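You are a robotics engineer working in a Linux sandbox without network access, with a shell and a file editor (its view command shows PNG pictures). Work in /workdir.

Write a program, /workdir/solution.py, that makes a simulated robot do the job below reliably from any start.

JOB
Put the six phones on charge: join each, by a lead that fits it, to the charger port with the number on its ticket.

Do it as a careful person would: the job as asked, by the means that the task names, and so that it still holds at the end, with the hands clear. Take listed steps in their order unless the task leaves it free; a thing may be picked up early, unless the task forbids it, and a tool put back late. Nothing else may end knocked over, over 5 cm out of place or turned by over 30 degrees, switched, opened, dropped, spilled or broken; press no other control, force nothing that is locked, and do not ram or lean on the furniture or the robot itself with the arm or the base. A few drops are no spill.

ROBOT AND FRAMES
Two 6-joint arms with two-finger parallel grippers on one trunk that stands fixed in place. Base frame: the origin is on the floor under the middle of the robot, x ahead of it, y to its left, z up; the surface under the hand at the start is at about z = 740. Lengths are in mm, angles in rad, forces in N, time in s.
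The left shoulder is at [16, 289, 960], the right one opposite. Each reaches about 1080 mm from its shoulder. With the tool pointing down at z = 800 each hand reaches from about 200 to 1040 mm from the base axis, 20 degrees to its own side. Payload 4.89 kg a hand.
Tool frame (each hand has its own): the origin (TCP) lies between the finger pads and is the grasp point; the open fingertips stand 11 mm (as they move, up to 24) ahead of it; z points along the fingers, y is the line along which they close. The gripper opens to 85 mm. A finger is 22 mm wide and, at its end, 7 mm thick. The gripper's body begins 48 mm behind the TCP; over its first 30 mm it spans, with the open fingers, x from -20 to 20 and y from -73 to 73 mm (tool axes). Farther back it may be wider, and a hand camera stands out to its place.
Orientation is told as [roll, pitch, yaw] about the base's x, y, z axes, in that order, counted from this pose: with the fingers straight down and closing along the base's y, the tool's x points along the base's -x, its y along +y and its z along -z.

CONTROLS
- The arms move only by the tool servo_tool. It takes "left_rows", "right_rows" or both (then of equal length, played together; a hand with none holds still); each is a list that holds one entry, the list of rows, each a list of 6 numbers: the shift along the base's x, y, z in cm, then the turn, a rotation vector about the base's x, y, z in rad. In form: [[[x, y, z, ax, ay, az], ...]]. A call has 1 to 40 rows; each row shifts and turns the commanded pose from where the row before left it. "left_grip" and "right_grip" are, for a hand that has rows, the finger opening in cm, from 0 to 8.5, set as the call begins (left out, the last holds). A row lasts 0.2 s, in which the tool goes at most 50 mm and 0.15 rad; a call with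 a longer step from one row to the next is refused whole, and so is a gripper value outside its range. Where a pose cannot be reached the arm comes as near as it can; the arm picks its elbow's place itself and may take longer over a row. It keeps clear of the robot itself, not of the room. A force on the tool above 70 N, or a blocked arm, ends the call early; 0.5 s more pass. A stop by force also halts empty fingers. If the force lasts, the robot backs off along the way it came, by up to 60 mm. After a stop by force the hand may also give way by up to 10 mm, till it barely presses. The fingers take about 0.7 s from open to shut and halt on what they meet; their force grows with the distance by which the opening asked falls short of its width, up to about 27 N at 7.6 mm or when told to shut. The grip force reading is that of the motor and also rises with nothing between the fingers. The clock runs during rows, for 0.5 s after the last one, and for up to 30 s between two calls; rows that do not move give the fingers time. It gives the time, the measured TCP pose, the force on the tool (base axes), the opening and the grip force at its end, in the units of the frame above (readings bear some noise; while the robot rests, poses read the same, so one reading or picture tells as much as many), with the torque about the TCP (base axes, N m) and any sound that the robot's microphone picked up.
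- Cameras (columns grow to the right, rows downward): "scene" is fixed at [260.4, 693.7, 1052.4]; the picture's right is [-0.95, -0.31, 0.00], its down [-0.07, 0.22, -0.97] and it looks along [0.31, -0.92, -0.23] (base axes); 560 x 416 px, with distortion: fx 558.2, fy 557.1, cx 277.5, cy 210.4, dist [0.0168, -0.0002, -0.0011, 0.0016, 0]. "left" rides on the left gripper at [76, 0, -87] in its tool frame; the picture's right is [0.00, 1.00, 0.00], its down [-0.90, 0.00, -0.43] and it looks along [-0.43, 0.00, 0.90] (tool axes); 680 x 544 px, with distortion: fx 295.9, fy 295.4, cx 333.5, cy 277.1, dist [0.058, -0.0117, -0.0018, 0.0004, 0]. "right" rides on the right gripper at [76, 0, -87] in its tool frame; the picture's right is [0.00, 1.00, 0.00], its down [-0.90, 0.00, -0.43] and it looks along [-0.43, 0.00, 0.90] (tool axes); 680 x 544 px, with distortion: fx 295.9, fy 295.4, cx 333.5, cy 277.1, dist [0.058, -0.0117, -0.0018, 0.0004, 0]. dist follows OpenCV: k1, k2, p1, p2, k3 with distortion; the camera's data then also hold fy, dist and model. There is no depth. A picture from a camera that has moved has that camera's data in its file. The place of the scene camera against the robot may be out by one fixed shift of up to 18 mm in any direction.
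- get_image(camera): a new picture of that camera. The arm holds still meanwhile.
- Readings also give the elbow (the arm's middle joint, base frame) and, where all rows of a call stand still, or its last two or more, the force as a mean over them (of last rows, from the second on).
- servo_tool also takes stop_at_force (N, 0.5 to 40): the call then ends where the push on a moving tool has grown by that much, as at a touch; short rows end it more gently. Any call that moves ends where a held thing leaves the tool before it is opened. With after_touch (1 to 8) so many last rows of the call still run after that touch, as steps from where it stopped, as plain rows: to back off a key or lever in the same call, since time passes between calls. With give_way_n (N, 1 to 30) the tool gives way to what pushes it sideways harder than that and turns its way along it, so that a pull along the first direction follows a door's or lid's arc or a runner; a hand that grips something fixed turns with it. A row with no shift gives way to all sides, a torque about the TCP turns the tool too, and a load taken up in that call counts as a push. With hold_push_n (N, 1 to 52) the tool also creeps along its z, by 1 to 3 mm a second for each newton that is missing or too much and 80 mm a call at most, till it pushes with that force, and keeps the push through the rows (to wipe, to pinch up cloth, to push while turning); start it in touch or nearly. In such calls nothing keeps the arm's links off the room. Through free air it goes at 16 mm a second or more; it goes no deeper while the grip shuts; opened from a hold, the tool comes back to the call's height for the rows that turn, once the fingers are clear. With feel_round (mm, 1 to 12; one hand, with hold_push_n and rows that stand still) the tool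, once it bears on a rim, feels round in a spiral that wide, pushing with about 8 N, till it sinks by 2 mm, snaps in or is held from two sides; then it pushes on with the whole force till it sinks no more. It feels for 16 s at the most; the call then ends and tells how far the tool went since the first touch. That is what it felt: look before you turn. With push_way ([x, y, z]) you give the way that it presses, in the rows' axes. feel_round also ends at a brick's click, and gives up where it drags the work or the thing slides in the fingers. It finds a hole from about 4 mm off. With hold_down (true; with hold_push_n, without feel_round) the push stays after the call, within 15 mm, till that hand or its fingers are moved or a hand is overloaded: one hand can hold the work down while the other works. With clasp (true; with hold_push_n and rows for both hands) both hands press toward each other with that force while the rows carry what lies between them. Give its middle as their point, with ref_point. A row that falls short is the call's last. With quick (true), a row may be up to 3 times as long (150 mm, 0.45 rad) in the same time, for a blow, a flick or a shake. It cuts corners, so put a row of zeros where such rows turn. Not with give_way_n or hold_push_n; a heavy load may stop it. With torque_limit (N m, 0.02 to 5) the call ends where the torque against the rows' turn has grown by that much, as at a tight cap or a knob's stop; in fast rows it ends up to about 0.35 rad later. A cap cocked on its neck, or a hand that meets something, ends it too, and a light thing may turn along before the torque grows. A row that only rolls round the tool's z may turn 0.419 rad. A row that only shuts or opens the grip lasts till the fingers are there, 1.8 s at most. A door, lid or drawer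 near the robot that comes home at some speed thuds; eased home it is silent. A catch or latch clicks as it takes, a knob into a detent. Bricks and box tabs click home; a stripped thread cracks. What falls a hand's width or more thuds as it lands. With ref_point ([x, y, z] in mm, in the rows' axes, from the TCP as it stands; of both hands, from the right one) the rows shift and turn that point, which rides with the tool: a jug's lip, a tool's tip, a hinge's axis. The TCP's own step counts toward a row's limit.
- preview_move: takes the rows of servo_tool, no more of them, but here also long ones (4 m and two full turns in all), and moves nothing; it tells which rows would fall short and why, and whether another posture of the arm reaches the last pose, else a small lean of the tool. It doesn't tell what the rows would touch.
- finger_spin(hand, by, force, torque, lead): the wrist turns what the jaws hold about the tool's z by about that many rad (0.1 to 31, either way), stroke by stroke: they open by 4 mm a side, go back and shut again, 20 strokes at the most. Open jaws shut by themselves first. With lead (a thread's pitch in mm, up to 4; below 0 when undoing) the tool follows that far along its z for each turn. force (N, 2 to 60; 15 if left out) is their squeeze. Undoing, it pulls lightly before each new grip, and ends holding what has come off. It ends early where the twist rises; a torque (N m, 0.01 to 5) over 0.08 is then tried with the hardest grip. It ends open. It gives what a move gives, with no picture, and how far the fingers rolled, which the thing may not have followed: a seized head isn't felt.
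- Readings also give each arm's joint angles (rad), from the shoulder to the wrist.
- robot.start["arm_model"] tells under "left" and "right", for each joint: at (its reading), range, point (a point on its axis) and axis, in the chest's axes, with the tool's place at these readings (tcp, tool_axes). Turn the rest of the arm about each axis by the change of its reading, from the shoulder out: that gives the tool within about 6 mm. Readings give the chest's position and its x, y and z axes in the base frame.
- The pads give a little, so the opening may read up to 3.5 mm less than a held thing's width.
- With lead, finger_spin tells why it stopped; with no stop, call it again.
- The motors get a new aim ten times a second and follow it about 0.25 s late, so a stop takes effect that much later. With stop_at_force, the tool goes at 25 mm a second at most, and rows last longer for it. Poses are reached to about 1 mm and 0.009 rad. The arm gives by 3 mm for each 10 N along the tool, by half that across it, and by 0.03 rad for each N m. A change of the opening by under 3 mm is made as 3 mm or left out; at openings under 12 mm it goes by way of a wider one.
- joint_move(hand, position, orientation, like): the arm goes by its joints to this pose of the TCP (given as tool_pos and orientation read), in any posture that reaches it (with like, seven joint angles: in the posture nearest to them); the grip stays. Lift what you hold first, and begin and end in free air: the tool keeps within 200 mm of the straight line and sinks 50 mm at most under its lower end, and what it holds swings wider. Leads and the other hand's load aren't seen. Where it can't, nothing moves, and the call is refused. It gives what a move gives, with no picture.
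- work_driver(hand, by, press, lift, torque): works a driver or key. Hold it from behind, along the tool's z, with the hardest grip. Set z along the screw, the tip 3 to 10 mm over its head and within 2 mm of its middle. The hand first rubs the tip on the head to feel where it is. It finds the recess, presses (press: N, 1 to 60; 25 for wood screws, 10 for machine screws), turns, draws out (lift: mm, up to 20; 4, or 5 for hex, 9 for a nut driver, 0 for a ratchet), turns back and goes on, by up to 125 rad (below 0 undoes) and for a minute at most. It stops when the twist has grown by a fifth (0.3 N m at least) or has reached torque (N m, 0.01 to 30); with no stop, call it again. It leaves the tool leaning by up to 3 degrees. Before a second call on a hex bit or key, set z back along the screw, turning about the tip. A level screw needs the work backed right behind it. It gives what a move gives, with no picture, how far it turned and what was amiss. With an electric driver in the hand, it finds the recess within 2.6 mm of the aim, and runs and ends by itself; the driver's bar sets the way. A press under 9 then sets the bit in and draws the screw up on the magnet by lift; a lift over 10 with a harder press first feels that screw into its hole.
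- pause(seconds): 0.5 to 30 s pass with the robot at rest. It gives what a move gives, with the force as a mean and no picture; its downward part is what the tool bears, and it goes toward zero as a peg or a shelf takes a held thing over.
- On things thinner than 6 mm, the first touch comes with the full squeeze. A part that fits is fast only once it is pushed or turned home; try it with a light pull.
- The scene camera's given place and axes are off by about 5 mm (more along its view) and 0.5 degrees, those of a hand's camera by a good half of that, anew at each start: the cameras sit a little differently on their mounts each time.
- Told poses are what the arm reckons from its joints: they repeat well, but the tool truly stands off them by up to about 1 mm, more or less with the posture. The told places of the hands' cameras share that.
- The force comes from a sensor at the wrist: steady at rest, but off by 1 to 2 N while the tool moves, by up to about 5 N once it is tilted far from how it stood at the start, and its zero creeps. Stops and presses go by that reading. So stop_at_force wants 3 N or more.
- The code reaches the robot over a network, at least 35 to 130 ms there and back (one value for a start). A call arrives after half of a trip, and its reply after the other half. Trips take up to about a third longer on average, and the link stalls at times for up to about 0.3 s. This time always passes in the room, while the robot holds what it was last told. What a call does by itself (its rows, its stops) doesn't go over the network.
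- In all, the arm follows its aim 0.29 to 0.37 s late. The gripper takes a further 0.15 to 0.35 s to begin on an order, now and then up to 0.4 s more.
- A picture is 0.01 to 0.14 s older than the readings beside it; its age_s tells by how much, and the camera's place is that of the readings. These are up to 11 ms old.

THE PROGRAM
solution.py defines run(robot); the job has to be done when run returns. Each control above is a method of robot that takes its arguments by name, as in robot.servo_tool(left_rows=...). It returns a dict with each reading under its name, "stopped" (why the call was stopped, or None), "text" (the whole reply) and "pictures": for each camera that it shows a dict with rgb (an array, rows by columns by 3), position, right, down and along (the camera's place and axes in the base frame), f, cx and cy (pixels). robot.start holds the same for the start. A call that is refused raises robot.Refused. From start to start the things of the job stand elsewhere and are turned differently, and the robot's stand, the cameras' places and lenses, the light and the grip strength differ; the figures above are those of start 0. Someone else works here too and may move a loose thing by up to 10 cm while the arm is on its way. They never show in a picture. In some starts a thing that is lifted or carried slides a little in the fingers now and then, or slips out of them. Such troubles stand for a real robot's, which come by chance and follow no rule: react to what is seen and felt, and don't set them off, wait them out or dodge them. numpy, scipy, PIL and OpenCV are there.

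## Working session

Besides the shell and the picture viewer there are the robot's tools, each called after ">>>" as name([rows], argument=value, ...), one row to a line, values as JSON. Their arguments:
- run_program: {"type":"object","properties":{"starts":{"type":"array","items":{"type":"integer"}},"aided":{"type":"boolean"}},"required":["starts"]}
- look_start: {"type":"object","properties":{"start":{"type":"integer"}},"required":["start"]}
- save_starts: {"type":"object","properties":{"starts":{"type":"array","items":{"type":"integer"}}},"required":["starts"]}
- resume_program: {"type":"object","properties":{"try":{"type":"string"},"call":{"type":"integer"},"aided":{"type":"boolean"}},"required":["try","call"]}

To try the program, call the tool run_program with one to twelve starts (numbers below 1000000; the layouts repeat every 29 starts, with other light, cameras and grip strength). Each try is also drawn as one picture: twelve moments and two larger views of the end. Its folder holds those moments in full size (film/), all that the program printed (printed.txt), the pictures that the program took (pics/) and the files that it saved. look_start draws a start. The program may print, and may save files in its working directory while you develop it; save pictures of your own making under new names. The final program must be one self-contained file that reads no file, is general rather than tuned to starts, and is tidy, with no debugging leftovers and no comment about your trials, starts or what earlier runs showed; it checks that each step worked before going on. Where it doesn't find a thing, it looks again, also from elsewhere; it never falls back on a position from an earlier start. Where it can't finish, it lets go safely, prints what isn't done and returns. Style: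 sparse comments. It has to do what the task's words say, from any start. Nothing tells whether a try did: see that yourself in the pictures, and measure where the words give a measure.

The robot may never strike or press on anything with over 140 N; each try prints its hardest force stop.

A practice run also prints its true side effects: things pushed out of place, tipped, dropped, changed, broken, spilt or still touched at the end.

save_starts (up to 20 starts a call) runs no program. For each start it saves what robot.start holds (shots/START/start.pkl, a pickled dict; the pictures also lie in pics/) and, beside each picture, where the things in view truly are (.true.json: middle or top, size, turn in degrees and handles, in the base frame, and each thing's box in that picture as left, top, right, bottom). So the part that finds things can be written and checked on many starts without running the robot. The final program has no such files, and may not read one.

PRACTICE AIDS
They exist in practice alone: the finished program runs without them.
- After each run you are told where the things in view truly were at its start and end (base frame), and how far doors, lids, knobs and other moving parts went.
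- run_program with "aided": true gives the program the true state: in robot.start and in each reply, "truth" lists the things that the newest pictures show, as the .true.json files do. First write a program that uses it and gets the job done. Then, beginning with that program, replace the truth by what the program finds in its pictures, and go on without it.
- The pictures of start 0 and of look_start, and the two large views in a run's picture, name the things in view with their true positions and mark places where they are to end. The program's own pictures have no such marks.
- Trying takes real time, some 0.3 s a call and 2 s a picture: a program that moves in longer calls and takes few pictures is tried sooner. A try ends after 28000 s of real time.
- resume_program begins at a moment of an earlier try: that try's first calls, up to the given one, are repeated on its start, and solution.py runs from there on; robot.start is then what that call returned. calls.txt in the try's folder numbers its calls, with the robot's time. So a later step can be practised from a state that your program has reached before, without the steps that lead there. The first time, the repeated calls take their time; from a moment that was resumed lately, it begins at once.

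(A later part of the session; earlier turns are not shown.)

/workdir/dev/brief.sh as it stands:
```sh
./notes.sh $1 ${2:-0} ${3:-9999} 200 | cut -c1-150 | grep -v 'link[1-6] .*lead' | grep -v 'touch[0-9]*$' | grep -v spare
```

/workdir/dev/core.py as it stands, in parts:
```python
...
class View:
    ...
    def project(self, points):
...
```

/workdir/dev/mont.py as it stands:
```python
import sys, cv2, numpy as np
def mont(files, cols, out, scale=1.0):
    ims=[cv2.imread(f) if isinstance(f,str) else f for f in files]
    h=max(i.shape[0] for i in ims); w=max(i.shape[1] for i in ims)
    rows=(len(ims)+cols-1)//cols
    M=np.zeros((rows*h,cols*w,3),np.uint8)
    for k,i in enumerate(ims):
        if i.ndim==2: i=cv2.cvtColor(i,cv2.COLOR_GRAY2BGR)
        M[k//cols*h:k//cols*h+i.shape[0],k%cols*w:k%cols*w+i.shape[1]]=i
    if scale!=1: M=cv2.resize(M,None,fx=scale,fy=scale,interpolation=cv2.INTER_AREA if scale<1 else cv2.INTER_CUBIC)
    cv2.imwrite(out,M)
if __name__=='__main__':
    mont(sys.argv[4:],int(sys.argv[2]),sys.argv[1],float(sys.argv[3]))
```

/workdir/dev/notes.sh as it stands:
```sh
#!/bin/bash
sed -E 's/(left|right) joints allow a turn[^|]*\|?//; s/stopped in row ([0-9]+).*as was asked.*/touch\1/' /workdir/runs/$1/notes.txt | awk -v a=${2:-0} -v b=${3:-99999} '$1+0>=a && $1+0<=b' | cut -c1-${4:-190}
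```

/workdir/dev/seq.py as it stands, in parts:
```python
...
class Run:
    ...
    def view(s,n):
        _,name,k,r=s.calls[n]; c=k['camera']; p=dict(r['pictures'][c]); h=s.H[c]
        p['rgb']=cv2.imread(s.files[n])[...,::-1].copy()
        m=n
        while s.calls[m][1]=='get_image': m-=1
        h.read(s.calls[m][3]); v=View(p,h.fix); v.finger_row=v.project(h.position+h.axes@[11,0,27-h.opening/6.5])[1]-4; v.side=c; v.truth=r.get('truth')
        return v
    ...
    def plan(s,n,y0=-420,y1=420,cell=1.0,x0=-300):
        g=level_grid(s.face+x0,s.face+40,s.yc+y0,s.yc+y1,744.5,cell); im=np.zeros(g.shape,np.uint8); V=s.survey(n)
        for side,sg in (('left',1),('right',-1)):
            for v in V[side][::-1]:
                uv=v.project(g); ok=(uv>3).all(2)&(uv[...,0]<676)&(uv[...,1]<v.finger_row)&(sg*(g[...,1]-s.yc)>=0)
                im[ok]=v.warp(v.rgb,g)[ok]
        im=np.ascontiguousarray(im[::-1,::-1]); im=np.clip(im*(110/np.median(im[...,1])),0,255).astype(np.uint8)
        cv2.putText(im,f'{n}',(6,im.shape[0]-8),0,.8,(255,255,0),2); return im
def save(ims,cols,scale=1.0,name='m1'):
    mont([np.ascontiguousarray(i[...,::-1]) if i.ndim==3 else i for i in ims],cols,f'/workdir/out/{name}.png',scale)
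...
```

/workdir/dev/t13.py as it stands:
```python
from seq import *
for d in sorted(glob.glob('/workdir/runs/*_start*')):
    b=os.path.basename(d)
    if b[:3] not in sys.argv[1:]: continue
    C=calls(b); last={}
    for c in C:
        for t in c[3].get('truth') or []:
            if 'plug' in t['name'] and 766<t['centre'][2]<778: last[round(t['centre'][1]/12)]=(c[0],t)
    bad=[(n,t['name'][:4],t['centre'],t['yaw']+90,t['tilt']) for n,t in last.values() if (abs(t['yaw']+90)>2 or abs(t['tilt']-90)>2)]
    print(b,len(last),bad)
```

>>> run_program(starts=[158,170,173,164,166,171,167,145,154,156,162,153], aided=true)

```text
start 158: the program ran to its end; ended at 999 s after 613 calls; force stops 0; side effects: none; picture: runs/032_start158/film.png
truly, at the start (base frame, mm): white charging lead middle [646.0, 264.0, 742.0]; wide plug middle [726.0, 199.0, 744.0], turned -115.0 degrees; small flat plug middle [746.0, 247.0, 744.0], turned -115.0 degrees; black charging lead middle [649.0, 102.0, 742.0]; wide plug middle [749.0, 77.0, 744.0], turned -90.0 degrees; round pin plug middle [751.0, 129.0, 744.0], turned -90.0 degrees; white charging lead middle [594.0, -63.0, 743.0]; wide plug middle [697.0, -58.0, 744.0], turned -72.0 degrees; small flat plug middle [681.0, -9.0, 744.0], turned -72.0 degrees; white charging lead middle [563.0, -131.0, 743.0]; wide plug middle [663.0, -110.0, 745.0], turned -93.0 degrees; small flat plug middle [660.0, -162.0, 744.0], turned -93.0 degrees; black charging lead middle [601.0, -318.0, 742.0]; wide plug middle [681.0, -254.0, 744.0], turned -66.0 degrees; round pin plug middle [705.0, -301.0, 744.0], turned -66.0 degrees; white charging lead middle [560.0, -415.0, 742.0]
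truly, at the end (base frame, mm): white charging lead middle [694.0, 62.0, 765.0]; wide plug middle [765.0, -74.0, 772.0], turned -93.0 degrees; small flat plug middle [764.0, 196.0, 772.0], turned -90.0 degrees; black charging lead middle [686.0, -12.0, 761.0]; wide plug middle [765.0, -135.0, 771.0], turned -90.0 degrees; round pin plug middle [768.0, 110.0, 772.0], turned -90.0 degrees; white charging lead middle [669.0, -21.0, 754.0]; wide plug middle [765.0, -45.0, 771.0], turned -90.0 degrees; small flat plug middle [764.0, 29.0, 772.0], turned -90.0 degrees; white charging lead middle [673.0, -190.0, 755.0]; wide plug middle [765.0, -104.0, 772.0], turned -90.0 degrees; small flat plug middle [764.0, -268.0, 772.0], turned -90.0 degrees; black charging lead middle [672.0, -274.0, 755.0]; wide plug middle [765.0, -195.0, 772.0], turned -88.0 degrees; round pin plug middle [768.0, -350.0, 772.0], turned -90.0 degrees; white charging lead middle [695.0, -301.0, 765.0]
calls 613 real 1490 cpu 98

start 170: the program ran to its end; ended at 1090 s after 637 calls; force stops 0; side effects: none; picture: runs/032_start170/film.png
truly, at the start (base frame, mm): white charging lead middle [748.0, 171.0, 742.0]; wide plug middle [850.0, 185.0, 744.0], turned -67.0 degrees; small flat plug middle [829.0, 233.0, 744.0], turned -67.0 degrees; black charging lead middle [708.0, 66.0, 743.0]; wide plug middle [809.0, 47.0, 745.0], turned -87.0 degrees; round pin plug middle [809.0, 97.0, 744.0], turned -85.0 degrees; white charging lead middle [750.0, 12.0, 743.0]; wide plug middle [827.0, -57.0, 744.0], turned -116.0 degrees; small flat plug middle [849.0, -9.0, 744.0], turned -117.0 degrees; white charging lead middle [706.0, -170.0, 742.0]; wide plug middle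 [798.0, -126.0, 744.0], turned -80.0 degrees; small flat plug middle [807.0, -178.0, 744.0], turned -80.0 degrees; black charging lead middle [736.0, -263.0, 742.0]; wide plug middle [834.0, -232.0, 744.0], turned -87.0 degrees; round pin plug middle [838.0, -284.0, 744.0], turned -87.0 degrees; white charging lead middle [626.0, -415.0, 742.0]
truly, at the end (base frame, mm): white charging lead middle [794.0, 110.0, 767.0]; wide plug middle [865.0, -25.0, 771.0], turned -91.0 degrees; small flat plug middle [864.0, 245.0, 772.0], turned -90.0 degrees; black charging lead middle [796.0, 33.0, 762.0]; wide plug middle [865.0, -84.0, 772.0], turned -93.0 degrees; round pin plug middle [868.0, 160.0, 772.0], turned -89.0 degrees; white charging lead middle [767.0, 42.0, 755.0]; wide plug middle [865.0, 5.0, 772.0], turned -90.0 degrees; small flat plug middle [864.0, 78.0, 772.0], turned -90.0 degrees; white charging lead middle [773.0, -136.0, 753.0]; wide plug middle [865.0, -55.0, 771.0], turned -90.0 degrees; small flat plug middle [864.0, -218.0, 772.0], turned -90.0 degrees; black charging lead middle [771.0, -224.0, 755.0]; wide plug middle [865.0, -145.0, 771.0], turned -89.0 degrees; round pin plug middle [868.0, -300.0, 772.0], turned -90.0 degrees; white charging lead middle [796.0, -251.0, 764.0]
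calls 637 real 1558 cpu 105

start 173: the program ran to its end; ended at 911 s after 515 calls; force stops 0; side effects: none; picture: runs/032_start173/film.png
truly, at the start (base frame, mm): white charging lead middle [570.0, 167.0, 742.0]; wide plug middle [671.0, 189.0, 744.0], turned -63.0 degrees; small flat plug middle [646.0, 235.0, 744.0], turned -63.0 degrees; black charging lead middle [576.0, 26.0, 742.0]; wide plug middle [679.0, 54.0, 744.0], turned -61.0 degrees; round pin plug middle [646.0, 99.0, 744.0], turned -64.0 degrees; white charging lead middle [571.0, 9.0, 746.0]; wide plug middle [662.0, -38.0, 745.0], turned -100.0 degrees; small flat plug middle [673.0, 14.0, 745.0], turned -103.0 degrees; white charging lead middle [651.0, -109.0, 742.0]; wide plug middle [737.0, -53.0, 744.0], turned -71.0 degrees; small flat plug middle [752.0, -102.0, 744.0], turned -71.0 degrees; black charging lead middle [585.0, -212.0, 742.0]; wide plug middle [684.0, -189.0, 744.0], turned -92.0 degrees; round pin plug middle [685.0, -241.0, 744.0], turned -92.0 degrees; white charging lead middle [561.0, -350.0, 742.0]
truly, at the end (base frame, mm): white charging lead middle [695.0, 110.0, 766.0]; wide plug middle [765.0, -25.0, 771.0], turned -90.0 degrees; small flat plug middle [764.0, 245.0, 772.0], turned -90.0 degrees; black charging lead middle [686.0, 37.0, 762.0]; wide plug middle [765.0, -85.0, 771.0], turned -90.0 degrees; round pin plug middle [768.0, 160.0, 772.0], turned -90.0 degrees; white charging lead middle [667.0, 44.0, 755.0]; wide plug middle [765.0, 5.0, 772.0], turned -90.0 degrees; small flat plug middle [764.0, 78.0, 772.0], turned -90.0 degrees; white charging lead middle [672.0, -137.0, 755.0]; wide plug middle [765.0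, -55.0, 771.0], turned -90.0 degrees; small flat plug middle [764.0, -218.0, 772.0], turned -90.0 degrees; black charging lead middle [672.0, -222.0, 755.0]; wide plug middle [765.0, -145.0, 771.0], turned -90.0 degrees; round pin plug middle [768.0, -300.0, 772.0], turned -90.0 degrees; white charging lead middle [696.0, -250.0, 765.0]
calls 515 real 1306 cpu 79

start 164: the program ran to its end; ended at 1113 s after 662 calls; force stops 0; side effects: none; picture: runs/032_start164/film.png
truly, at the start (base frame, mm): white charging lead middle [551.0, 233.0, 742.0]; wide plug middle [637.0, 177.0, 744.0], turned -108.0 degrees; small flat plug middle [653.0, 226.0, 744.0], turned -108.0 degrees; black charging lead middle [632.0, 105.0, 742.0]; wide plug middle [732.0, 79.0, 744.0], turned -90.0 degrees; round pin plug middle [735.0, 131.0, 744.0], turned -90.0 degrees; white charging lead middle [639.0, -17.0, 742.0]; wide plug middle [742.0, -12.0, 744.0], turned -73.0 degrees; small flat plug middle [725.0, 38.0, 744.0], turned -73.0 degrees; white charging lead middle [638.0, -90.0, 744.0]; wide plug middle [737.0, -65.0, 745.0], turned -92.0 degrees; small flat plug middle [736.0, -118.0, 744.0], turned -92.0 degrees; black charging lead middle [595.0, -294.0, 742.0]; wide plug middle [691.0, -261.0, 744.0], turned -85.0 degrees; round pin plug middle [698.0, -312.0, 744.0], turned -85.0 degrees; white charging lead middle [648.0, -479.0, 742.0]
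truly, at the end (base frame, mm): white charging lead middle [694.0, 112.0, 766.0]; wide plug middle [765.0, -24.0, 772.0], turned -93.0 degrees; small flat plug middle [764.0, 245.0, 772.0], turned -90.0 degrees; black charging lead middle [686.0, 38.0, 762.0]; wide plug middle [765.0, -85.0, 771.0], turned -91.0 degrees; round pin plug middle [768.0, 160.0, 772.0], turned -90.0 degrees; white charging lead middle [667.0, 43.0, 755.0]; wide plug middle [765.0, 5.0, 772.0], turned -90.0 degrees; small flat plug middle [764.0, 78.0, 772.0], turned -90.0 degrees; white charging lead middle [673.0, -136.0, 754.0]; wide plug middle [765.0, -55.0, 772.0], turned -90.0 degrees; small flat plug middle [764.0, -218.0, 772.0], turned -90.0 degrees; black charging lead middle [671.0, -224.0, 755.0]; wide plug middle [765.0, -145.0, 772.0], turned -89.0 degrees; round pin plug middle [768.0, -300.0, 772.0], turned -90.0 degrees; white charging lead middle [696.0, -252.0, 765.0]
calls 662 real 1572 cpu 112

start 166: the program ran to its end; ended at 781 s after 464 calls; force stops 0; side effects: none; picture: runs/032_start166/film.png
truly, at the start (base frame, mm): white charging lead middle [606.0, 211.0, 742.0]; wide plug middle [707.0, 191.0, 744.0], turned -87.0 degrees; small flat plug middle [703.0, 243.0, 744.0], turned -87.0 degrees; black charging lead middle [608.0, 108.0, 742.0]; wide plug middle [706.0, 78.0, 744.0], turned -93.0 degrees; round pin plug middle [711.0, 130.0, 744.0], turned -93.0 degrees; white charging lead middle [631.0, -22.0, 742.0]; wide plug middle [726.0, -62.0, 744.0], turned -99.0 degrees; small flat plug middle [732.0, -11.0, 744.0], turned -99.0 degrees; white charging lead middle [607.0, -179.0, 742.0]; wide plug middle [689.0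, -119.0, 744.0], turned -69.0 degrees; small flat plug middle [707.0, -168.0, 744.0], turned -69.0 degrees; black charging lead middle [628.0, -306.0, 742.0]; wide plug middle [711.0, -256.0, 744.0], turned -78.0 degrees; round pin plug middle [736.0, -302.0, 744.0], turned -75.0 degrees; white charging lead middle [609.0, -349.0, 744.0]
truly, at the end (base frame, mm): white charging lead middle [695.0, 111.0, 766.0]; wide plug middle [765.0, -25.0, 772.0], turned -92.0 degrees; small flat plug middle [764.0, 245.0, 772.0], turned -90.0 degrees; black charging lead middle [686.0, 38.0, 762.0]; wide plug middle [765.0, -85.0, 771.0], turned -91.0 degrees; round pin plug middle [768.0, 160.0, 772.0], turned -90.0 degrees; white charging lead middle [667.0, 42.0, 755.0]; wide plug middle [765.0, 5.0, 772.0], turned -90.0 degrees; small flat plug middle [764.0, 78.0, 772.0], turned -90.0 degrees; white charging lead middle [673.0, -137.0, 754.0]; wide plug middle [765.0, -55.0, 771.0], turned -90.0 degrees; small flat plug middle [764.0, -218.0, 772.0], turned -90.0 degrees; black charging lead middle [671.0, -223.0, 755.0]; wide plug middle [765.0, -145.0, 771.0], turned -90.0 degrees; round pin plug middle [768.0, -300.0, 772.0], turned -90.0 degrees; white charging lead middle [696.0, -250.0, 764.0]
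calls 464 real 1164 cpu 70

start 171: the program ran to its end; ended at 889 s after 536 calls; force stops 0; side effects: none; picture: runs/032_start171/film.png
truly, at the start (base frame, mm): white charging lead middle [528.0, 234.0, 742.0]; wide plug middle [629.0, 214.0, 744.0], turned -87.0 degrees; small flat plug middle [625.0, 266.0, 744.0], turned -87.0 degrees; black charging lead middle [628.0, 203.0, 743.0]; wide plug middle [691.0, 125.0, 744.0], turned -130.0 degrees; round pin plug middle [727.0, 163.0, 744.0], turned -130.0 degrees; white charging lead middle [657.0, 74.0, 742.0]; wide plug middle [728.0, -1.0, 744.0], turned -122.0 degrees; small flat plug middle [755.0, 44.0, 744.0], turned -122.0 degrees; white charging lead middle [611.0, -172.0, 743.0]; wide plug middle [696.0, -112.0, 744.0], turned -68.0 degrees; small flat plug middle [710.0, -161.0, 745.0], turned -67.0 degrees; black charging lead middle [676.0, -219.0, 744.0]; wide plug middle [769.0, -222.0, 744.0], turned -110.0 degrees; round pin plug middle [773.0, -274.0, 744.0], turned -112.0 degrees; white charging lead middle [626.0, -343.0, 742.0]
truly, at the end (base frame, mm): white charging lead middle [695.0, 111.0, 766.0]; wide plug middle [765.0, -25.0, 771.0], turned -91.0 degrees; small flat plug middle [764.0, 246.0, 772.0], turned -90.0 degrees; black charging lead middle [685.0, 38.0, 762.0]; wide plug middle [765.0, -85.0, 772.0], turned -91.0 degrees; round pin plug middle [768.0, 160.0, 772.0], turned -90.0 degrees; white charging lead middle [667.0, 39.0, 755.0]; wide plug middle [765.0, 5.0, 772.0], turned -90.0 degrees; small flat plug middle [764.0, 77.0, 772.0], turned -90.0 degrees; white charging lead middle [682.0, -124.0, 756.0]; wide plug middle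 [765.0, -54.0, 772.0], turned -90.0 degrees; small flat plug middle [764.0, -217.0, 772.0], turned -90.0 degrees; black charging lead middle [674.0, -209.0, 757.0]; wide plug middle [765.0, -145.0, 771.0], turned -90.0 degrees; round pin plug middle [768.0, -299.0, 772.0], turned -91.0 degrees; white charging lead middle [696.0, -250.0, 764.0]
calls 536 real 1334 cpu 84

start 167: the program ran to its end; ended at 935 s after 531 calls; force stops 0; side effects: none; picture: runs/032_start167/film.png
truly, at the start (base frame, mm): white charging lead middle [683.0, 164.0, 744.0]; wide plug middle [782.0, 171.0, 747.0], turned -69.0 degrees; small flat plug middle [770.0, 225.0, 744.0], turned -69.0 degrees; black charging lead middle [745.0, 142.0, 742.0]; wide plug middle [831.0, 83.0, 744.0], turned -111.0 degrees; round pin plug middle [848.0, 131.0, 744.0], turned -110.0 degrees; white charging lead middle [739.0, -11.0, 742.0]; wide plug middle [814.0, -82.0, 744.0], turned -119.0 degrees; small flat plug middle [838.0, -35.0, 744.0], turned -119.0 degrees; white charging lead middle [748.0, -154.0, 742.0]; wide plug middle [847.0, -179.0, 744.0], turned -119.0 degrees; small flat plug middle [820.0, -224.0, 744.0], turned -119.0 degrees; black charging lead middle [718.0, -273.0, 742.0]; wide plug middle [816.0, -302.0, 744.0], turned -121.0 degrees; round pin plug middle [791.0, -348.0, 744.0], turned -121.0 degrees; white charging lead middle [746.0, -474.0, 742.0]
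truly, at the end (base frame, mm): white charging lead middle [794.0, 61.0, 766.0]; wide plug middle [865.0, -75.0, 771.0], turned -92.0 degrees; small flat plug middle [864.0, 195.0, 772.0], turned -90.0 degrees; black charging lead middle [786.0, -12.0, 762.0]; wide plug middle [865.0, -134.0, 771.0], turned -92.0 degrees; round pin plug middle [868.0, 109.0, 772.0], turned -89.0 degrees; white charging lead middle [767.0, -6.0, 755.0]; wide plug middle [865.0, -45.0, 772.0], turned -90.0 degrees; small flat plug middle [864.0, 28.0, 772.0], turned -90.0 degrees; white charging lead middle [773.0, -187.0, 755.0]; wide plug middle [865.0, -105.0, 772.0], turned -90.0 degrees; small flat plug middle [864.0, -268.0, 772.0], turned -90.0 degrees; black charging lead middle [771.0, -273.0, 755.0]; wide plug middle [865.0, -195.0, 771.0], turned -89.0 degrees; round pin plug middle [868.0, -350.0, 772.0], turned -90.0 degrees; white charging lead middle [796.0, -300.0, 765.0]
calls 531 real 1389 cpu 86

start 145: the program ran to its end; ended at 826 s after 469 calls; force stops 0; side effects: none; picture: runs/032_start145/film.png
truly, at the start (base frame, mm): white charging lead middle [518.0, 188.0, 742.0]; wide plug middle [620.0, 176.0, 744.0], turned -82.0 degrees; small flat plug middle [612.0, 228.0, 744.0], turned -82.0 degrees; black charging lead middle [567.0, 97.0, 742.0]; wide plug middle [666.0, 68.0, 744.0], turned -92.0 degrees; round pin plug middle [670.0, 120.0, 744.0], turned -92.0 degrees; white charging lead middle [506.0, -86.0, 742.0]; wide plug middle [605.0, -63.0, 744.0], turned -62.0 degrees; small flat plug middle [582.0, -14.0, 744.0], turned -61.0 degrees; white charging lead middle [481.0, -106.0, 744.0]; wide plug middle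 [590.0, -120.0, 745.0], turned -107.0 degrees; small flat plug middle [556.0, -162.0, 744.0], turned -106.0 degrees; black charging lead middle [530.0, -173.0, 744.0]; wide plug middle [628.0, -191.0, 744.0], turned -112.0 degrees; round pin plug middle [611.0, -240.0, 744.0], turned -112.0 degrees; white charging lead middle [541.0, -376.0, 742.0]
truly, at the end (base frame, mm): white charging lead middle [594.0, 61.0, 765.0]; wide plug middle [665.0, -75.0, 771.0], turned -92.0 degrees; small flat plug middle [664.0, 195.0, 772.0], turned -90.0 degrees; black charging lead middle [586.0, -12.0, 761.0]; wide plug middle [665.0, -135.0, 771.0], turned -91.0 degrees; round pin plug middle [668.0, 109.0, 772.0], turned -90.0 degrees; white charging lead middle [567.0, -7.0, 755.0]; wide plug middle [665.0, -45.0, 771.0], turned -90.0 degrees; small flat plug middle [664.0, 28.0, 772.0], turned -90.0 degrees; white charging lead middle [572.0, -186.0, 755.0]; wide plug middle [665.0, -105.0, 771.0], turned -90.0 degrees; small flat plug middle [664.0, -268.0, 772.0], turned -90.0 degrees; black charging lead middle [573.0, -269.0, 754.0]; wide plug middle [665.0, -195.0, 771.0], turned -89.0 degrees; round pin plug middle [668.0, -351.0, 772.0], turned -90.0 degrees; white charging lead middle [596.0, -300.0, 765.0]
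calls 469 real 1252 cpu 70

start 154: the program ran to its end; ended at 3508 s after 2320 calls; force stops 0; side effects: none; picture: runs/032_start154/film.png
truly, at the start (base frame, mm): white charging lead middle [431.0, 287.0, 742.0]; wide plug middle [501.0, 212.0, 744.0], turned -122.0 degrees; small flat plug middle [528.0, 256.0, 744.0], turned -122.0 degrees; black charging lead middle [547.0, 165.0, 742.0]; wide plug middle [633.0, 133.0, 744.0], turned -113.0 degrees; round pin plug middle [656.0, 180.0, 744.0], turned -113.0 degrees; white charging lead middle [486.0, -47.0, 742.0]; wide plug middle [589.0, -45.0, 744.0], turned -74.0 degrees; small flat plug middle [574.0, 5.0, 744.0], turned -74.0 degrees; white charging lead middle [475.0, -158.0, 743.0]; wide plug middle [574.0, -114.0, 744.0], turned -79.0 degrees; small flat plug middle [566.0, -151.0, 745.0], turned -69.0 degrees; black charging lead middle [472.0, -187.0, 743.0]; wide plug middle [573.0, -220.0, 744.0], turned -120.0 degrees; round pin plug middle [539.0, -260.0, 744.0], turned -121.0 degrees; white charging lead middle [485.0, -393.0, 742.0]
truly, at the end (base frame, mm): white charging lead middle [594.0, 109.0, 767.0]; wide plug middle [665.0, -24.0, 772.0], turned -92.0 degrees; small flat plug middle [664.0, 245.0, 772.0], turned -90.0 degrees; black charging lead middle [586.0, 36.0, 763.0]; wide plug middle [665.0, -84.0, 772.0], turned -93.0 degrees; round pin plug middle [668.0, 160.0, 772.0], turned -89.0 degrees; white charging lead middle [593.0, 21.0, 767.0]; wide plug middle [665.0, 5.0, 772.0], turned -90.0 degrees; small flat plug middle [664.0, 77.0, 772.0], turned -90.0 degrees; white charging lead middle [548.0, -92.0, 761.0]; wide plug middle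 [665.0, -55.0, 772.0], turned -90.0 degrees; small flat plug middle [511.0, -45.0, 746.0], turned 98.0 degrees; black charging lead middle [574.0, -204.0, 755.0]; wide plug middle [665.0, -144.0, 771.0], turned -91.0 degrees; round pin plug middle [668.0, -299.0, 772.0], turned -91.0 degrees; white charging lead middle [596.0, -250.0, 764.0]
Phone 3 is not on charge.
calls 2320 real 5507 cpu 352

start 156: the program ran to its end; ended at 819 s after 494 calls; force stops 0; side effects: none; picture: runs/032_start156/film.png
truly, at the start (base frame, mm): white charging lead middle [612.0, 201.0, 742.0]; wide plug middle [692.0, 136.0, 744.0], turned -114.0 degrees; small flat plug middle [712.0, 184.0, 744.0], turned -114.0 degrees; black charging lead middle [594.0, 62.0, 742.0]; wide plug middle [690.0, 24.0, 744.0], turned -97.0 degrees; round pin plug middle [699.0, 76.0, 744.0], turned -97.0 degrees; white charging lead middle [517.0, -41.0, 742.0]; wide plug middle [610.0, -84.0, 744.0], turned -100.0 degrees; small flat plug middle [618.0, -33.0, 744.0], turned -100.0 degrees; white charging lead middle [574.0, -132.0, 744.0]; wide plug middle [677.0, -101.0, 744.0], turned -87.0 degrees; small flat plug middle [668.0, -156.0, 744.0], turned -86.0 degrees; black charging lead middle [598.0, -204.0, 744.0]; wide plug middle [696.0, -187.0, 745.0], turned -95.0 degrees; round pin plug middle [699.0, -240.0, 744.0], turned -97.0 degrees; white charging lead middle [539.0, -396.0, 742.0]
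truly, at the end (base frame, mm): white charging lead middle [644.0, 61.0, 766.0]; wide plug middle [715.0, -74.0, 772.0], turned -92.0 degrees; small flat plug middle [714.0, 195.0, 772.0], turned -90.0 degrees; black charging lead middle [636.0, -12.0, 762.0]; wide plug middle [715.0, -135.0, 772.0], turned -91.0 degrees; round pin plug middle [718.0, 110.0, 772.0], turned -90.0 degrees; white charging lead middle [617.0, -7.0, 755.0]; wide plug middle [715.0, -45.0, 771.0], turned -90.0 degrees; small flat plug middle [714.0, 28.0, 772.0], turned -90.0 degrees; white charging lead middle [624.0, -190.0, 755.0]; wide plug middle [715.0, -105.0, 771.0], turned -90.0 degrees; small flat plug middle [714.0, -268.0, 772.0], turned -90.0 degrees; black charging lead middle [636.0, -280.0, 757.0]; wide plug middle [715.0, -195.0, 772.0], turned -90.0 degrees; round pin plug middle [718.0, -349.0, 772.0], turned -90.0 degrees; white charging lead middle [647.0, -300.0, 764.0]
calls 494 real 1244 cpu 76

start 162: the program ran to its end; ended at 854 s after 490 calls; force stops 0; side effects: none; picture: runs/032_start162/film.png
truly, at the start (base frame, mm): white charging lead middle [557.0, 178.0, 742.0]; wide plug middle [640.0, 117.0, 744.0], turned -111.0 degrees; small flat plug middle [658.0, 166.0, 744.0], turned -111.0 degrees; black charging lead middle [554.0, 18.0, 742.0]; wide plug middle [657.0, 18.0, 744.0], turned -76.0 degrees; round pin plug middle [647.0, 69.0, 744.0], turned -76.0 degrees; white charging lead middle [596.0, -89.0, 743.0]; wide plug middle [699.0, -82.0, 745.0], turned -71.0 degrees; small flat plug middle [680.0, -32.0, 744.0], turned -71.0 degrees; white charging lead middle [623.0, -163.0, 744.0]; wide plug middle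 [721.0, -135.0, 744.0], turned -89.0 degrees; small flat plug middle [722.0, -187.0, 744.0], turned -89.0 degrees; black charging lead middle [600.0, -258.0, 742.0]; wide plug middle [702.0, -250.0, 744.0], turned -101.0 degrees; round pin plug middle [695.0, -302.0, 744.0], turned -101.0 degrees; white charging lead middle [609.0, -428.0, 742.0]
truly, at the end (base frame, mm): white charging lead middle [694.0, 62.0, 765.0]; wide plug middle [765.0, -74.0, 772.0], turned -93.0 degrees; small flat plug middle [764.0, 195.0, 772.0], turned -90.0 degrees; black charging lead middle [687.0, -10.0, 762.0]; wide plug middle [765.0, -135.0, 771.0], turned -90.0 degrees; round pin plug middle [768.0, 110.0, 772.0], turned -90.0 degrees; white charging lead middle [674.0, -37.0, 756.0]; wide plug middle [765.0, -45.0, 771.0], turned -90.0 degrees; small flat plug middle [764.0, 28.0, 772.0], turned -90.0 degrees; white charging lead middle [679.0, -163.0, 759.0]; wide plug middle [765.0, -104.0, 772.0], turned -90.0 degrees; small flat plug middle [764.0, -267.0, 772.0], turned -90.0 degrees; black charging lead middle [672.0, -273.0, 755.0]; wide plug middle [765.0, -195.0, 771.0], turned -90.0 degrees; round pin plug middle [768.0, -350.0, 772.0], turned -90.0 degrees; white charging lead middle [696.0, -300.0, 765.0]
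calls 490 real 1333 cpu 77

start 153: the program ran to its end; ended at 772 s after 467 calls; force stops 0; side effects: none; picture: runs/032_start153/film.png
truly, at the start (base frame, mm): white charging lead middle [515.0, 226.0, 742.0]; wide plug middle [614.0, 196.0, 744.0], turned -93.0 degrees; small flat plug middle [615.0, 248.0, 744.0], turned -93.0 degrees; black charging lead middle [581.0, 142.0, 742.0]; wide plug middle [678.0, 107.0, 744.0], turned -95.0 degrees; round pin plug middle [685.0, 158.0, 744.0], turned -95.0 degrees; white charging lead middle [592.0, -12.0, 743.0]; wide plug middle [695.0, -6.0, 745.0], turned -72.0 degrees; small flat plug middle [678.0, 43.0, 744.0], turned -72.0 degrees; white charging lead middle [603.0, -89.0, 744.0]; wide plug middle [705.0, -88.0, 744.0], turned -105.0 degrees; small flat plug middle [691.0, -138.0, 744.0], turned -105.0 degrees; black charging lead middle [600.0, -198.0, 742.0]; wide plug middle [701.0, -182.0, 744.0], turned -96.0 degrees; round pin plug middle [698.0, -234.0, 744.0], turned -96.0 degrees; white charging lead middle [578.0, -389.0, 742.0]
truly, at the end (base frame, mm): white charging lead middle [695.0, 112.0, 764.0]; wide plug middle [765.0, -25.0, 772.0], turned -92.0 degrees; small flat plug middle [764.0, 245.0, 772.0], turned -90.0 degrees; black charging lead middle [686.0, 38.0, 761.0]; wide plug middle [765.0, -85.0, 772.0], turned -92.0 degrees; round pin plug middle [768.0, 160.0, 772.0], turned -90.0 degrees; white charging lead middle [674.0, 13.0, 756.0]; wide plug middle [765.0, 5.0, 771.0], turned -90.0 degrees; small flat plug middle [764.0, 78.0, 772.0], turned -90.0 degrees; white charging lead middle [679.0, -114.0, 759.0]; wide plug middle [765.0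, -55.0, 771.0], turned -90.0 degrees; small flat plug middle [764.0, -218.0, 772.0], turned -90.0 degrees; black charging lead middle [672.0, -222.0, 755.0]; wide plug middle [765.0, -145.0, 772.0], turned -89.0 degrees; round pin plug middle [768.0, -300.0, 772.0], turned -90.0 degrees; white charging lead middle [696.0, -250.0, 765.0]
calls 467 real 1162 cpu 72
```

```bash
cd /workdir/dev; python sumry.py 032; python t13.py 032 | cut -c1-200
```

```text
145 1a 1w s5w 6w 6a 3w 3a 4a 4w s2w 2a 2w 5a 5w P P P P P P P P P P P P | calls 
153 s5a 1w 1a s3a 6w 6a 3w 3a 4a 4w 2a 2w 5a 5w P P P P P P P P P P P P | calls 
154 1a 1w s3a 6a 6w 3a~ 3w s3ac 3a 3a 3a~ 3a 3a s4w 4a 4w 2a 2w 5a 5w 3a~ 3a(m9) 3a 3a~ 3a(m8) 3a !lay:the@714 3a~ 3a 3a 3a~ 3a(m8) 3a 3a~ 3a(m9) 3a 3a~ 3a 3a 3a~ 3a 3a 3a~ 3a 3a 3a~ 3a 3a 3a~ 3a 3a P P P P P P P P P P P 3a~ 3a 3a 3ac~ 3a(m8) 3a 3a~ 3a 3a 3a~ 3a 3a 3a~ 3a 3a 3a~ 3a 3a 3a~ 3a 3a 3a~ 3a 3a 3a~ 3a 3a 3a~ 3a 3a 3a~ | Phone 3 is not on charge. calls 23
156 s4w 1a s2ac 1w 6w 6a 3w 3a s2w 4a 4w 2a 2w 5a 5w P P P P P P P P P P P P | calls 
158 1a 1w 6a 6w 3wc~ s3wc 3wc~ 3a 3w !take:something@265 3wc~ 3wc~ 3w 4a 4w 5a 5w s2w 2a 2a 2w P P P P P P P P P P P P | calls 
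162 s4w 1a 1w s3a 6a 6w 3w 3a 4a 4w 2a 2w s5w 5a 5w P P P P P P P P P P P P | calls 
164 s4w s5a !shift:no@73 s5a !shift:no@87 s5a !shift:no@101 s5w 1a 1w 3w 3a 6a 6w 4a 4w 5a~ 5ac~ 5ac~ 5a !take:something@423 5a !take:something@440 5w !take:something@458 2a 2w 5ac~ 5a 5w P P P P P P P P P P P P | calls 6
166 s4w 1a 1w 3a 3w 6a 6w 4a 4w s5w 5a 5w 2a 2w P P P P P P P P P P P P | calls 
167 s5a(m3) 1a 1w 3a 3w 6a 6w s4w 4a 4w s2w 2a 2w 5a !take:something@378 5ac~ 5a[9@431] 5w P P P P P P P P P P P P | calls 
170 s4a s4w s4w s5a 1a 1w s6w s4w(m9)c 3a 3w 6a 6w s2wc 4a 4wc~ 4wc~ 4w 2a 2w 5a 5w P P P P P P P P P P P P | calls 6
171 s6a(m6)c s1ac s6wc 1w 1a 3w 3a 6a !take:something@232 6w 6a s4w 4a 4w 2a 2w 5a 5w P P P P P P P P P P P P | calls 
173 s4a s4w s4a 1a 1w s5w 6w 6a 3w 3a 4a 4w 5a 5w 2a 2w P P P P P P P P P P P P | calls 
032_start145 10 [(469, 'wide', [665.0, -45.0, 771.0], 0.0, 93), (469, 'wide', [665.0, -195.0, 771.0], 1.0, 93), (469, 'wide', [665.0, -135.0, 771.0], -1.0, 93)]
032_start153 12 [(467, 'wide', [765.0, 5.0, 771.0], 0.0, 93), (467, 'wide', [765.0, -55.0, 771.0], 0.0, 93)]
032_start154 11 [(2320, 'wide', [665.0, -84.0, 772.0], -3.0, 91)]
032_start156 10 []
032_start158 11 [(613, 'wide', [765.0, -45.0, 771.0], 0.0, 93), (289, 'wide', [682.0, -118.0, 767.0], -85.0, 117), (613, 'wide', [765.0, -74.0, 772.0], -3.0, 91)]
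032_start162 10 [(490, 'wide', [765.0, -195.0, 771.0], 0.0, 93), (490, 'wide', [765.0, -135.0, 771.0], 0.0, 93), (490, 'wide', [765.0, -74.0, 772.0], -3.0, 91)]
032_start164 11 [(662, 'wide', [765.0, -85.0, 771.0], -1.0, 93), (662, 'wide', [765.0, -24.0, 772.0], -3.0, 91)]
032_start166 11 [(464, 'wide', [765.0, -145.0, 771.0], 0.0, 93), (464, 'wide', [765.0, -85.0, 771.0], -1.0, 93)]
032_start167 10 []
032_start170 12 [(637, 'wide', [865.0, -55.0, 771.0], 0.0, 93), (637, 'wide', [865.0, -84.0, 772.0], -3.0, 89)]
032_start171 12 [(507, 'wide', [765.0, -55.0, 771.0], 0.0, 93), (536, 'wide', [765.0, -145.0, 771.0], 0.0, 93)]
032_start173 10 [(515, 'wide', [765.0, -85.0, 771.0], 0.0, 93), (515, 'wide', [765.0, -25.0, 771.0], 0.0, 93)]
```

```bash
cd /workdir/dev; ./brief.sh 032_start154 90 400 | grep -v 'survey' | cut -c1-135
```

```text
96 clear_away <-  lead3(<w.flat 566.0,-150.8 20d s0.91><w.wide 573.4,-114.4 11d s0.98> m40) 0
102 close <w.flat 566.9,-150.5 21d s0.76> TRUE small [566.0, -151.0, 745.0] 21d t3
108 take right grip([ 566.9 -150.5] 21d w12 p0.00 l0.0) -> table 740.3 width 12.2
113 lay grip([502.9 -70.5] 0d w12 p0.00 l0.0)
113 shift -> <w.flat 502.9,-70.5 0d s1.00>
119 plug_in <-  lead6(<b.round 536.9,-258.6 -31d s0.90><b.wide 573.1,-220.5 -31d s0.84> m40) 0
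125 close <b.round 536.9,-258.5 -31d s0.63> TRUE round [539.0, -260.0, 744.0] -31d t0
130 take right grip([ 536.9 -258.5] -31d w9 p-0.35 l0.0) -> table 740.37 width 8.8
136    . r [ 657.3 -299.5  795.4] F [-21.4  -0.9   3.8] w 8.8  heard: snap
137 insert -> True
145 plug_in <-  lead6(<b.round 683.0,-305.2 0d s1.00 IN><b.wide 606.3,-212.2 -18d s0.69> m40) 1
151 close <b.wide 605.6,-212.2 -18d s0.67> TRUE wide  [606.0, -212.0, 745.0] -18d t0
156 take right grip([ 605.6 -212.2] -18d w16 p-0.35 l0.0) -> table 740.17 width 16.0
162    . r [ 657.2 -144.4  795. ] F [-21.7  -2.9   4.4] w 16.0  heard: snap
163 insert -> True
171 plug_in <-  lead3(<w.flat 539.2,-63.8 69d s0.76><w.wide 548.9,-87.6 40d s0.95> m40) 0
177 close <w.flat 539.0,-62.1 69d s0.81> TRUE small [538.0, -64.0, 745.0] 69d t4
183 take left grip([544.  -49.1] 69d w12 p0.00 l0.0) -> table 740.4 width 12.2
188 lay grip([512.  -49.1] 0d w12 p0.00 l0.0)
188 shift -> <w.flat 498.0,-49.1 0d s1.00>
194 plug_in <-  lead3(<w.flat 498.3,-58.2 57d s0.83><w.wide 548.8,-83.4 42d s0.97> m40) 1
200 close <w.wide 549.4,-82.7 42d s0.81> TRUE wide  [549.0, -83.0, 744.0] 42d t0
205 take right grip([549.4 -82.7] 42d w16 p-0.35 l0.0) -> table 740.07 width 16.0
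211    . r [657.7 -54.5 794.8] F [-17.9  -0.4   2.5] w 16.0  heard: snap
212 insert -> True
220 clear_away <-  lead3(<w.flat 592.4,-52.4 35d s0.74><w.wide 683.2,-73.4 0d s1.00 IN> m40) 0
226 close <w.flat 591.1,-49.4 29d up2.6 t-12 s0.74> TRUE small [590.0, -50.0, 747.0] 30d t12
228 centre grip([561.1 -92.6] 89d w5 p0.00 l0.0) -> None
230 centre grip([ 561.7 -108.6] 92d w5 p0.00 l0.0) -> grip([ 558.2 -108.7] 92d w5 p0.00 l0.0)
236 take left grip([ 558.2 -108.7] 92d w5 p0.00 l0.0) -> table 740.5 width 2.0
241 lay grip([457.7 -84.6] 76d w5 p0.00 l0.0)
241 shift -> <w.flat 502.2,-35.8 14d s1.00>
247 plug_in <-  lead3(<w.flat 524.3,-46.6 64d s0.73><w.wide 686.0,-75.8 0d s1.00 IN> m16) 0
253 close <w.flat 523.1,-44.1 60d up2.0 t-9 s0.67> TRUE small [522.0, -46.0, 748.0] 63d t10
258 take right grip([523.1 -44.1] 60d w12 p-0.34 l0.0) -> table 740.19 width 13.9
264 lay grip([483.1 -44.1] 0d w12 p-0.34 l0.0)
271 measure -> ([flat r[ 678.1 -217.6  771.8]])
271 plug_in UNABLE the plug did not go in
277 plug_in <-  lead3(<w.flat 512.2,-59.1 61d s0.79><w.wide 682.8,-69.3 0d s1.00 IN> m34) 0
283 close <w.flat 512.0,-57.6 61d s0.65> TRUE small [511.0, -59.0, 747.0] 61d t0
288 take right grip([512.  -57.6] 61d w12 p-0.35 l0.0) -> table 740.27 width 15.0
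294 lay grip([472.  -57.6] 0d w12 p-0.35 l0.0)
301 measure -> ([flat r[ 678.3 -217.6  771.8]])
301 plug_in UNABLE the plug did not go in
307 plug_in <-  lead3(<w.flat 521.4,-64.2 50d s0.91><w.wide 680.8,-76.2 0d s1.00 IN> m18) 0
313 close <w.flat 520.9,-61.6 51d up3.6 t1 s0.63> TRUE small [520.0, -63.0, 747.0] 50d t0
315 centre grip([ 512.8 -125. ] -61d w5 p0.00 l0.0) -> None
321 take left grip([520.9 -61.6] 51d w12 p0.00 l0.0) -> table 740.4 width 15.0
326 lay grip([472.9 -61.6] 0d w12 p0.00 l0.0)
326 shift -> <w.flat 472.9,-61.6 0d s1.00>
332 plug_in <-  lead3(<w.flat 540.2,-57.8 36d s0.85><w.wide 687.1,-72.5 0d s1.00 IN> m10) 0
338 close <w.flat 538.6,-55.0 35d up4.2 t-3 s0.60> TRUE small [538.0, -56.0, 748.0] 37d t4
343 take right grip([538.6 -55. ] 35d w12 p-0.35 l0.0) -> table 740.27 width 15.0
344    . r [517.  -69.6 820. ] F [-0.6  0.3 -1.5] w 0.0  stopped in row 6 (right hand): the held thing left the tool; the commanded pos
344 plug_in UNABLE the right arm was stopped: stopped in row 6 (right hand): the held thing left the tool; the commanded pose is now th
352 plug_in <-  lead3(<w.flat 522.9,-75.0 43d s0.79><w.wide 679.9,-71.2 0d s1.00 IN> m13) 0
358 close <w.flat 522.6,-72.7 44d up3.8 t2 s0.61> TRUE small [522.0, -74.0, 747.0] 43d t0
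363 take right grip([522.6 -72.7] 44d w12 p-0.35 l0.0) -> table 740.17 width 15.0
369 lay grip([474.6 -24.7] 0d w12 p-0.35 l0.0)
376 measure -> ([flat r[ 678.  -217.5  772. ]])
376 plug_in UNABLE the plug did not go in
382 clear_away <-  lead4(<b.round 654.3,180.5 -22d s0.77><b.wide 634.2,132.7 -23d s0.84> m40) 1
388 close <b.wide 633.7,132.0 -24d s0.61> TRUE wide  [633.0, 133.0, 744.0] -23d t0
394 take left grip([633.7 132. ] -24d w16 p0.00 l0.0) -> table 740.1 width 16.0
399 lay grip([617.7 124. ] 0d w16 p0.00 l0.0)
399 shift -> <b.wide 617.7,124.0 0d s1.00>
```

```bash
cd /workdir/dev; python - <<'EOF'
from seq import *
R=Run('032_start154')
ims=[R.plan(n,-200,160,0.9,x0=-320) for n in (96,119,171,194,220,247,307)]
v=R.view(313); u,w=v.project([520,-63,747]).astype(int); ims.append(cv2.resize(v.rgb[max(0,w-130):w+70,max(0,u-100):u+100],(400,400),interpolation=cv2.INTER_CUBIC))
save(ims,4)
EOF
grep -a 'take .*w12' ../runs/032_start154/notes.txt | sed 's/.*width//' | tr -d '\n'
```

```text
 12.2 12.2 12.2 13.9 15.0 15.0 15.0 15.0 12.2 12.2 15.0 15.0 15.0 15.0 15.0 15.0 14.3 15.0 15.0 13.9 14.3 15.0 8.2 8.2 8.2 8.2 8.2 8.2 8.2 8.2 8.5 8.2 8.5 8.5 8.2 8.2 8.2 8.2 8.2 8.2 8.2 8.2 8.2 8.2 8.2 8.2 8.2 8.2 8.2 8.5 8.2 8.2 8.2 8.5 8.2 8.5 8.2 8.2 8.5 8.2 8.2 8.2 8.2 8.2 8.5 8.5 8.2 8.5 8.5 8.2
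```

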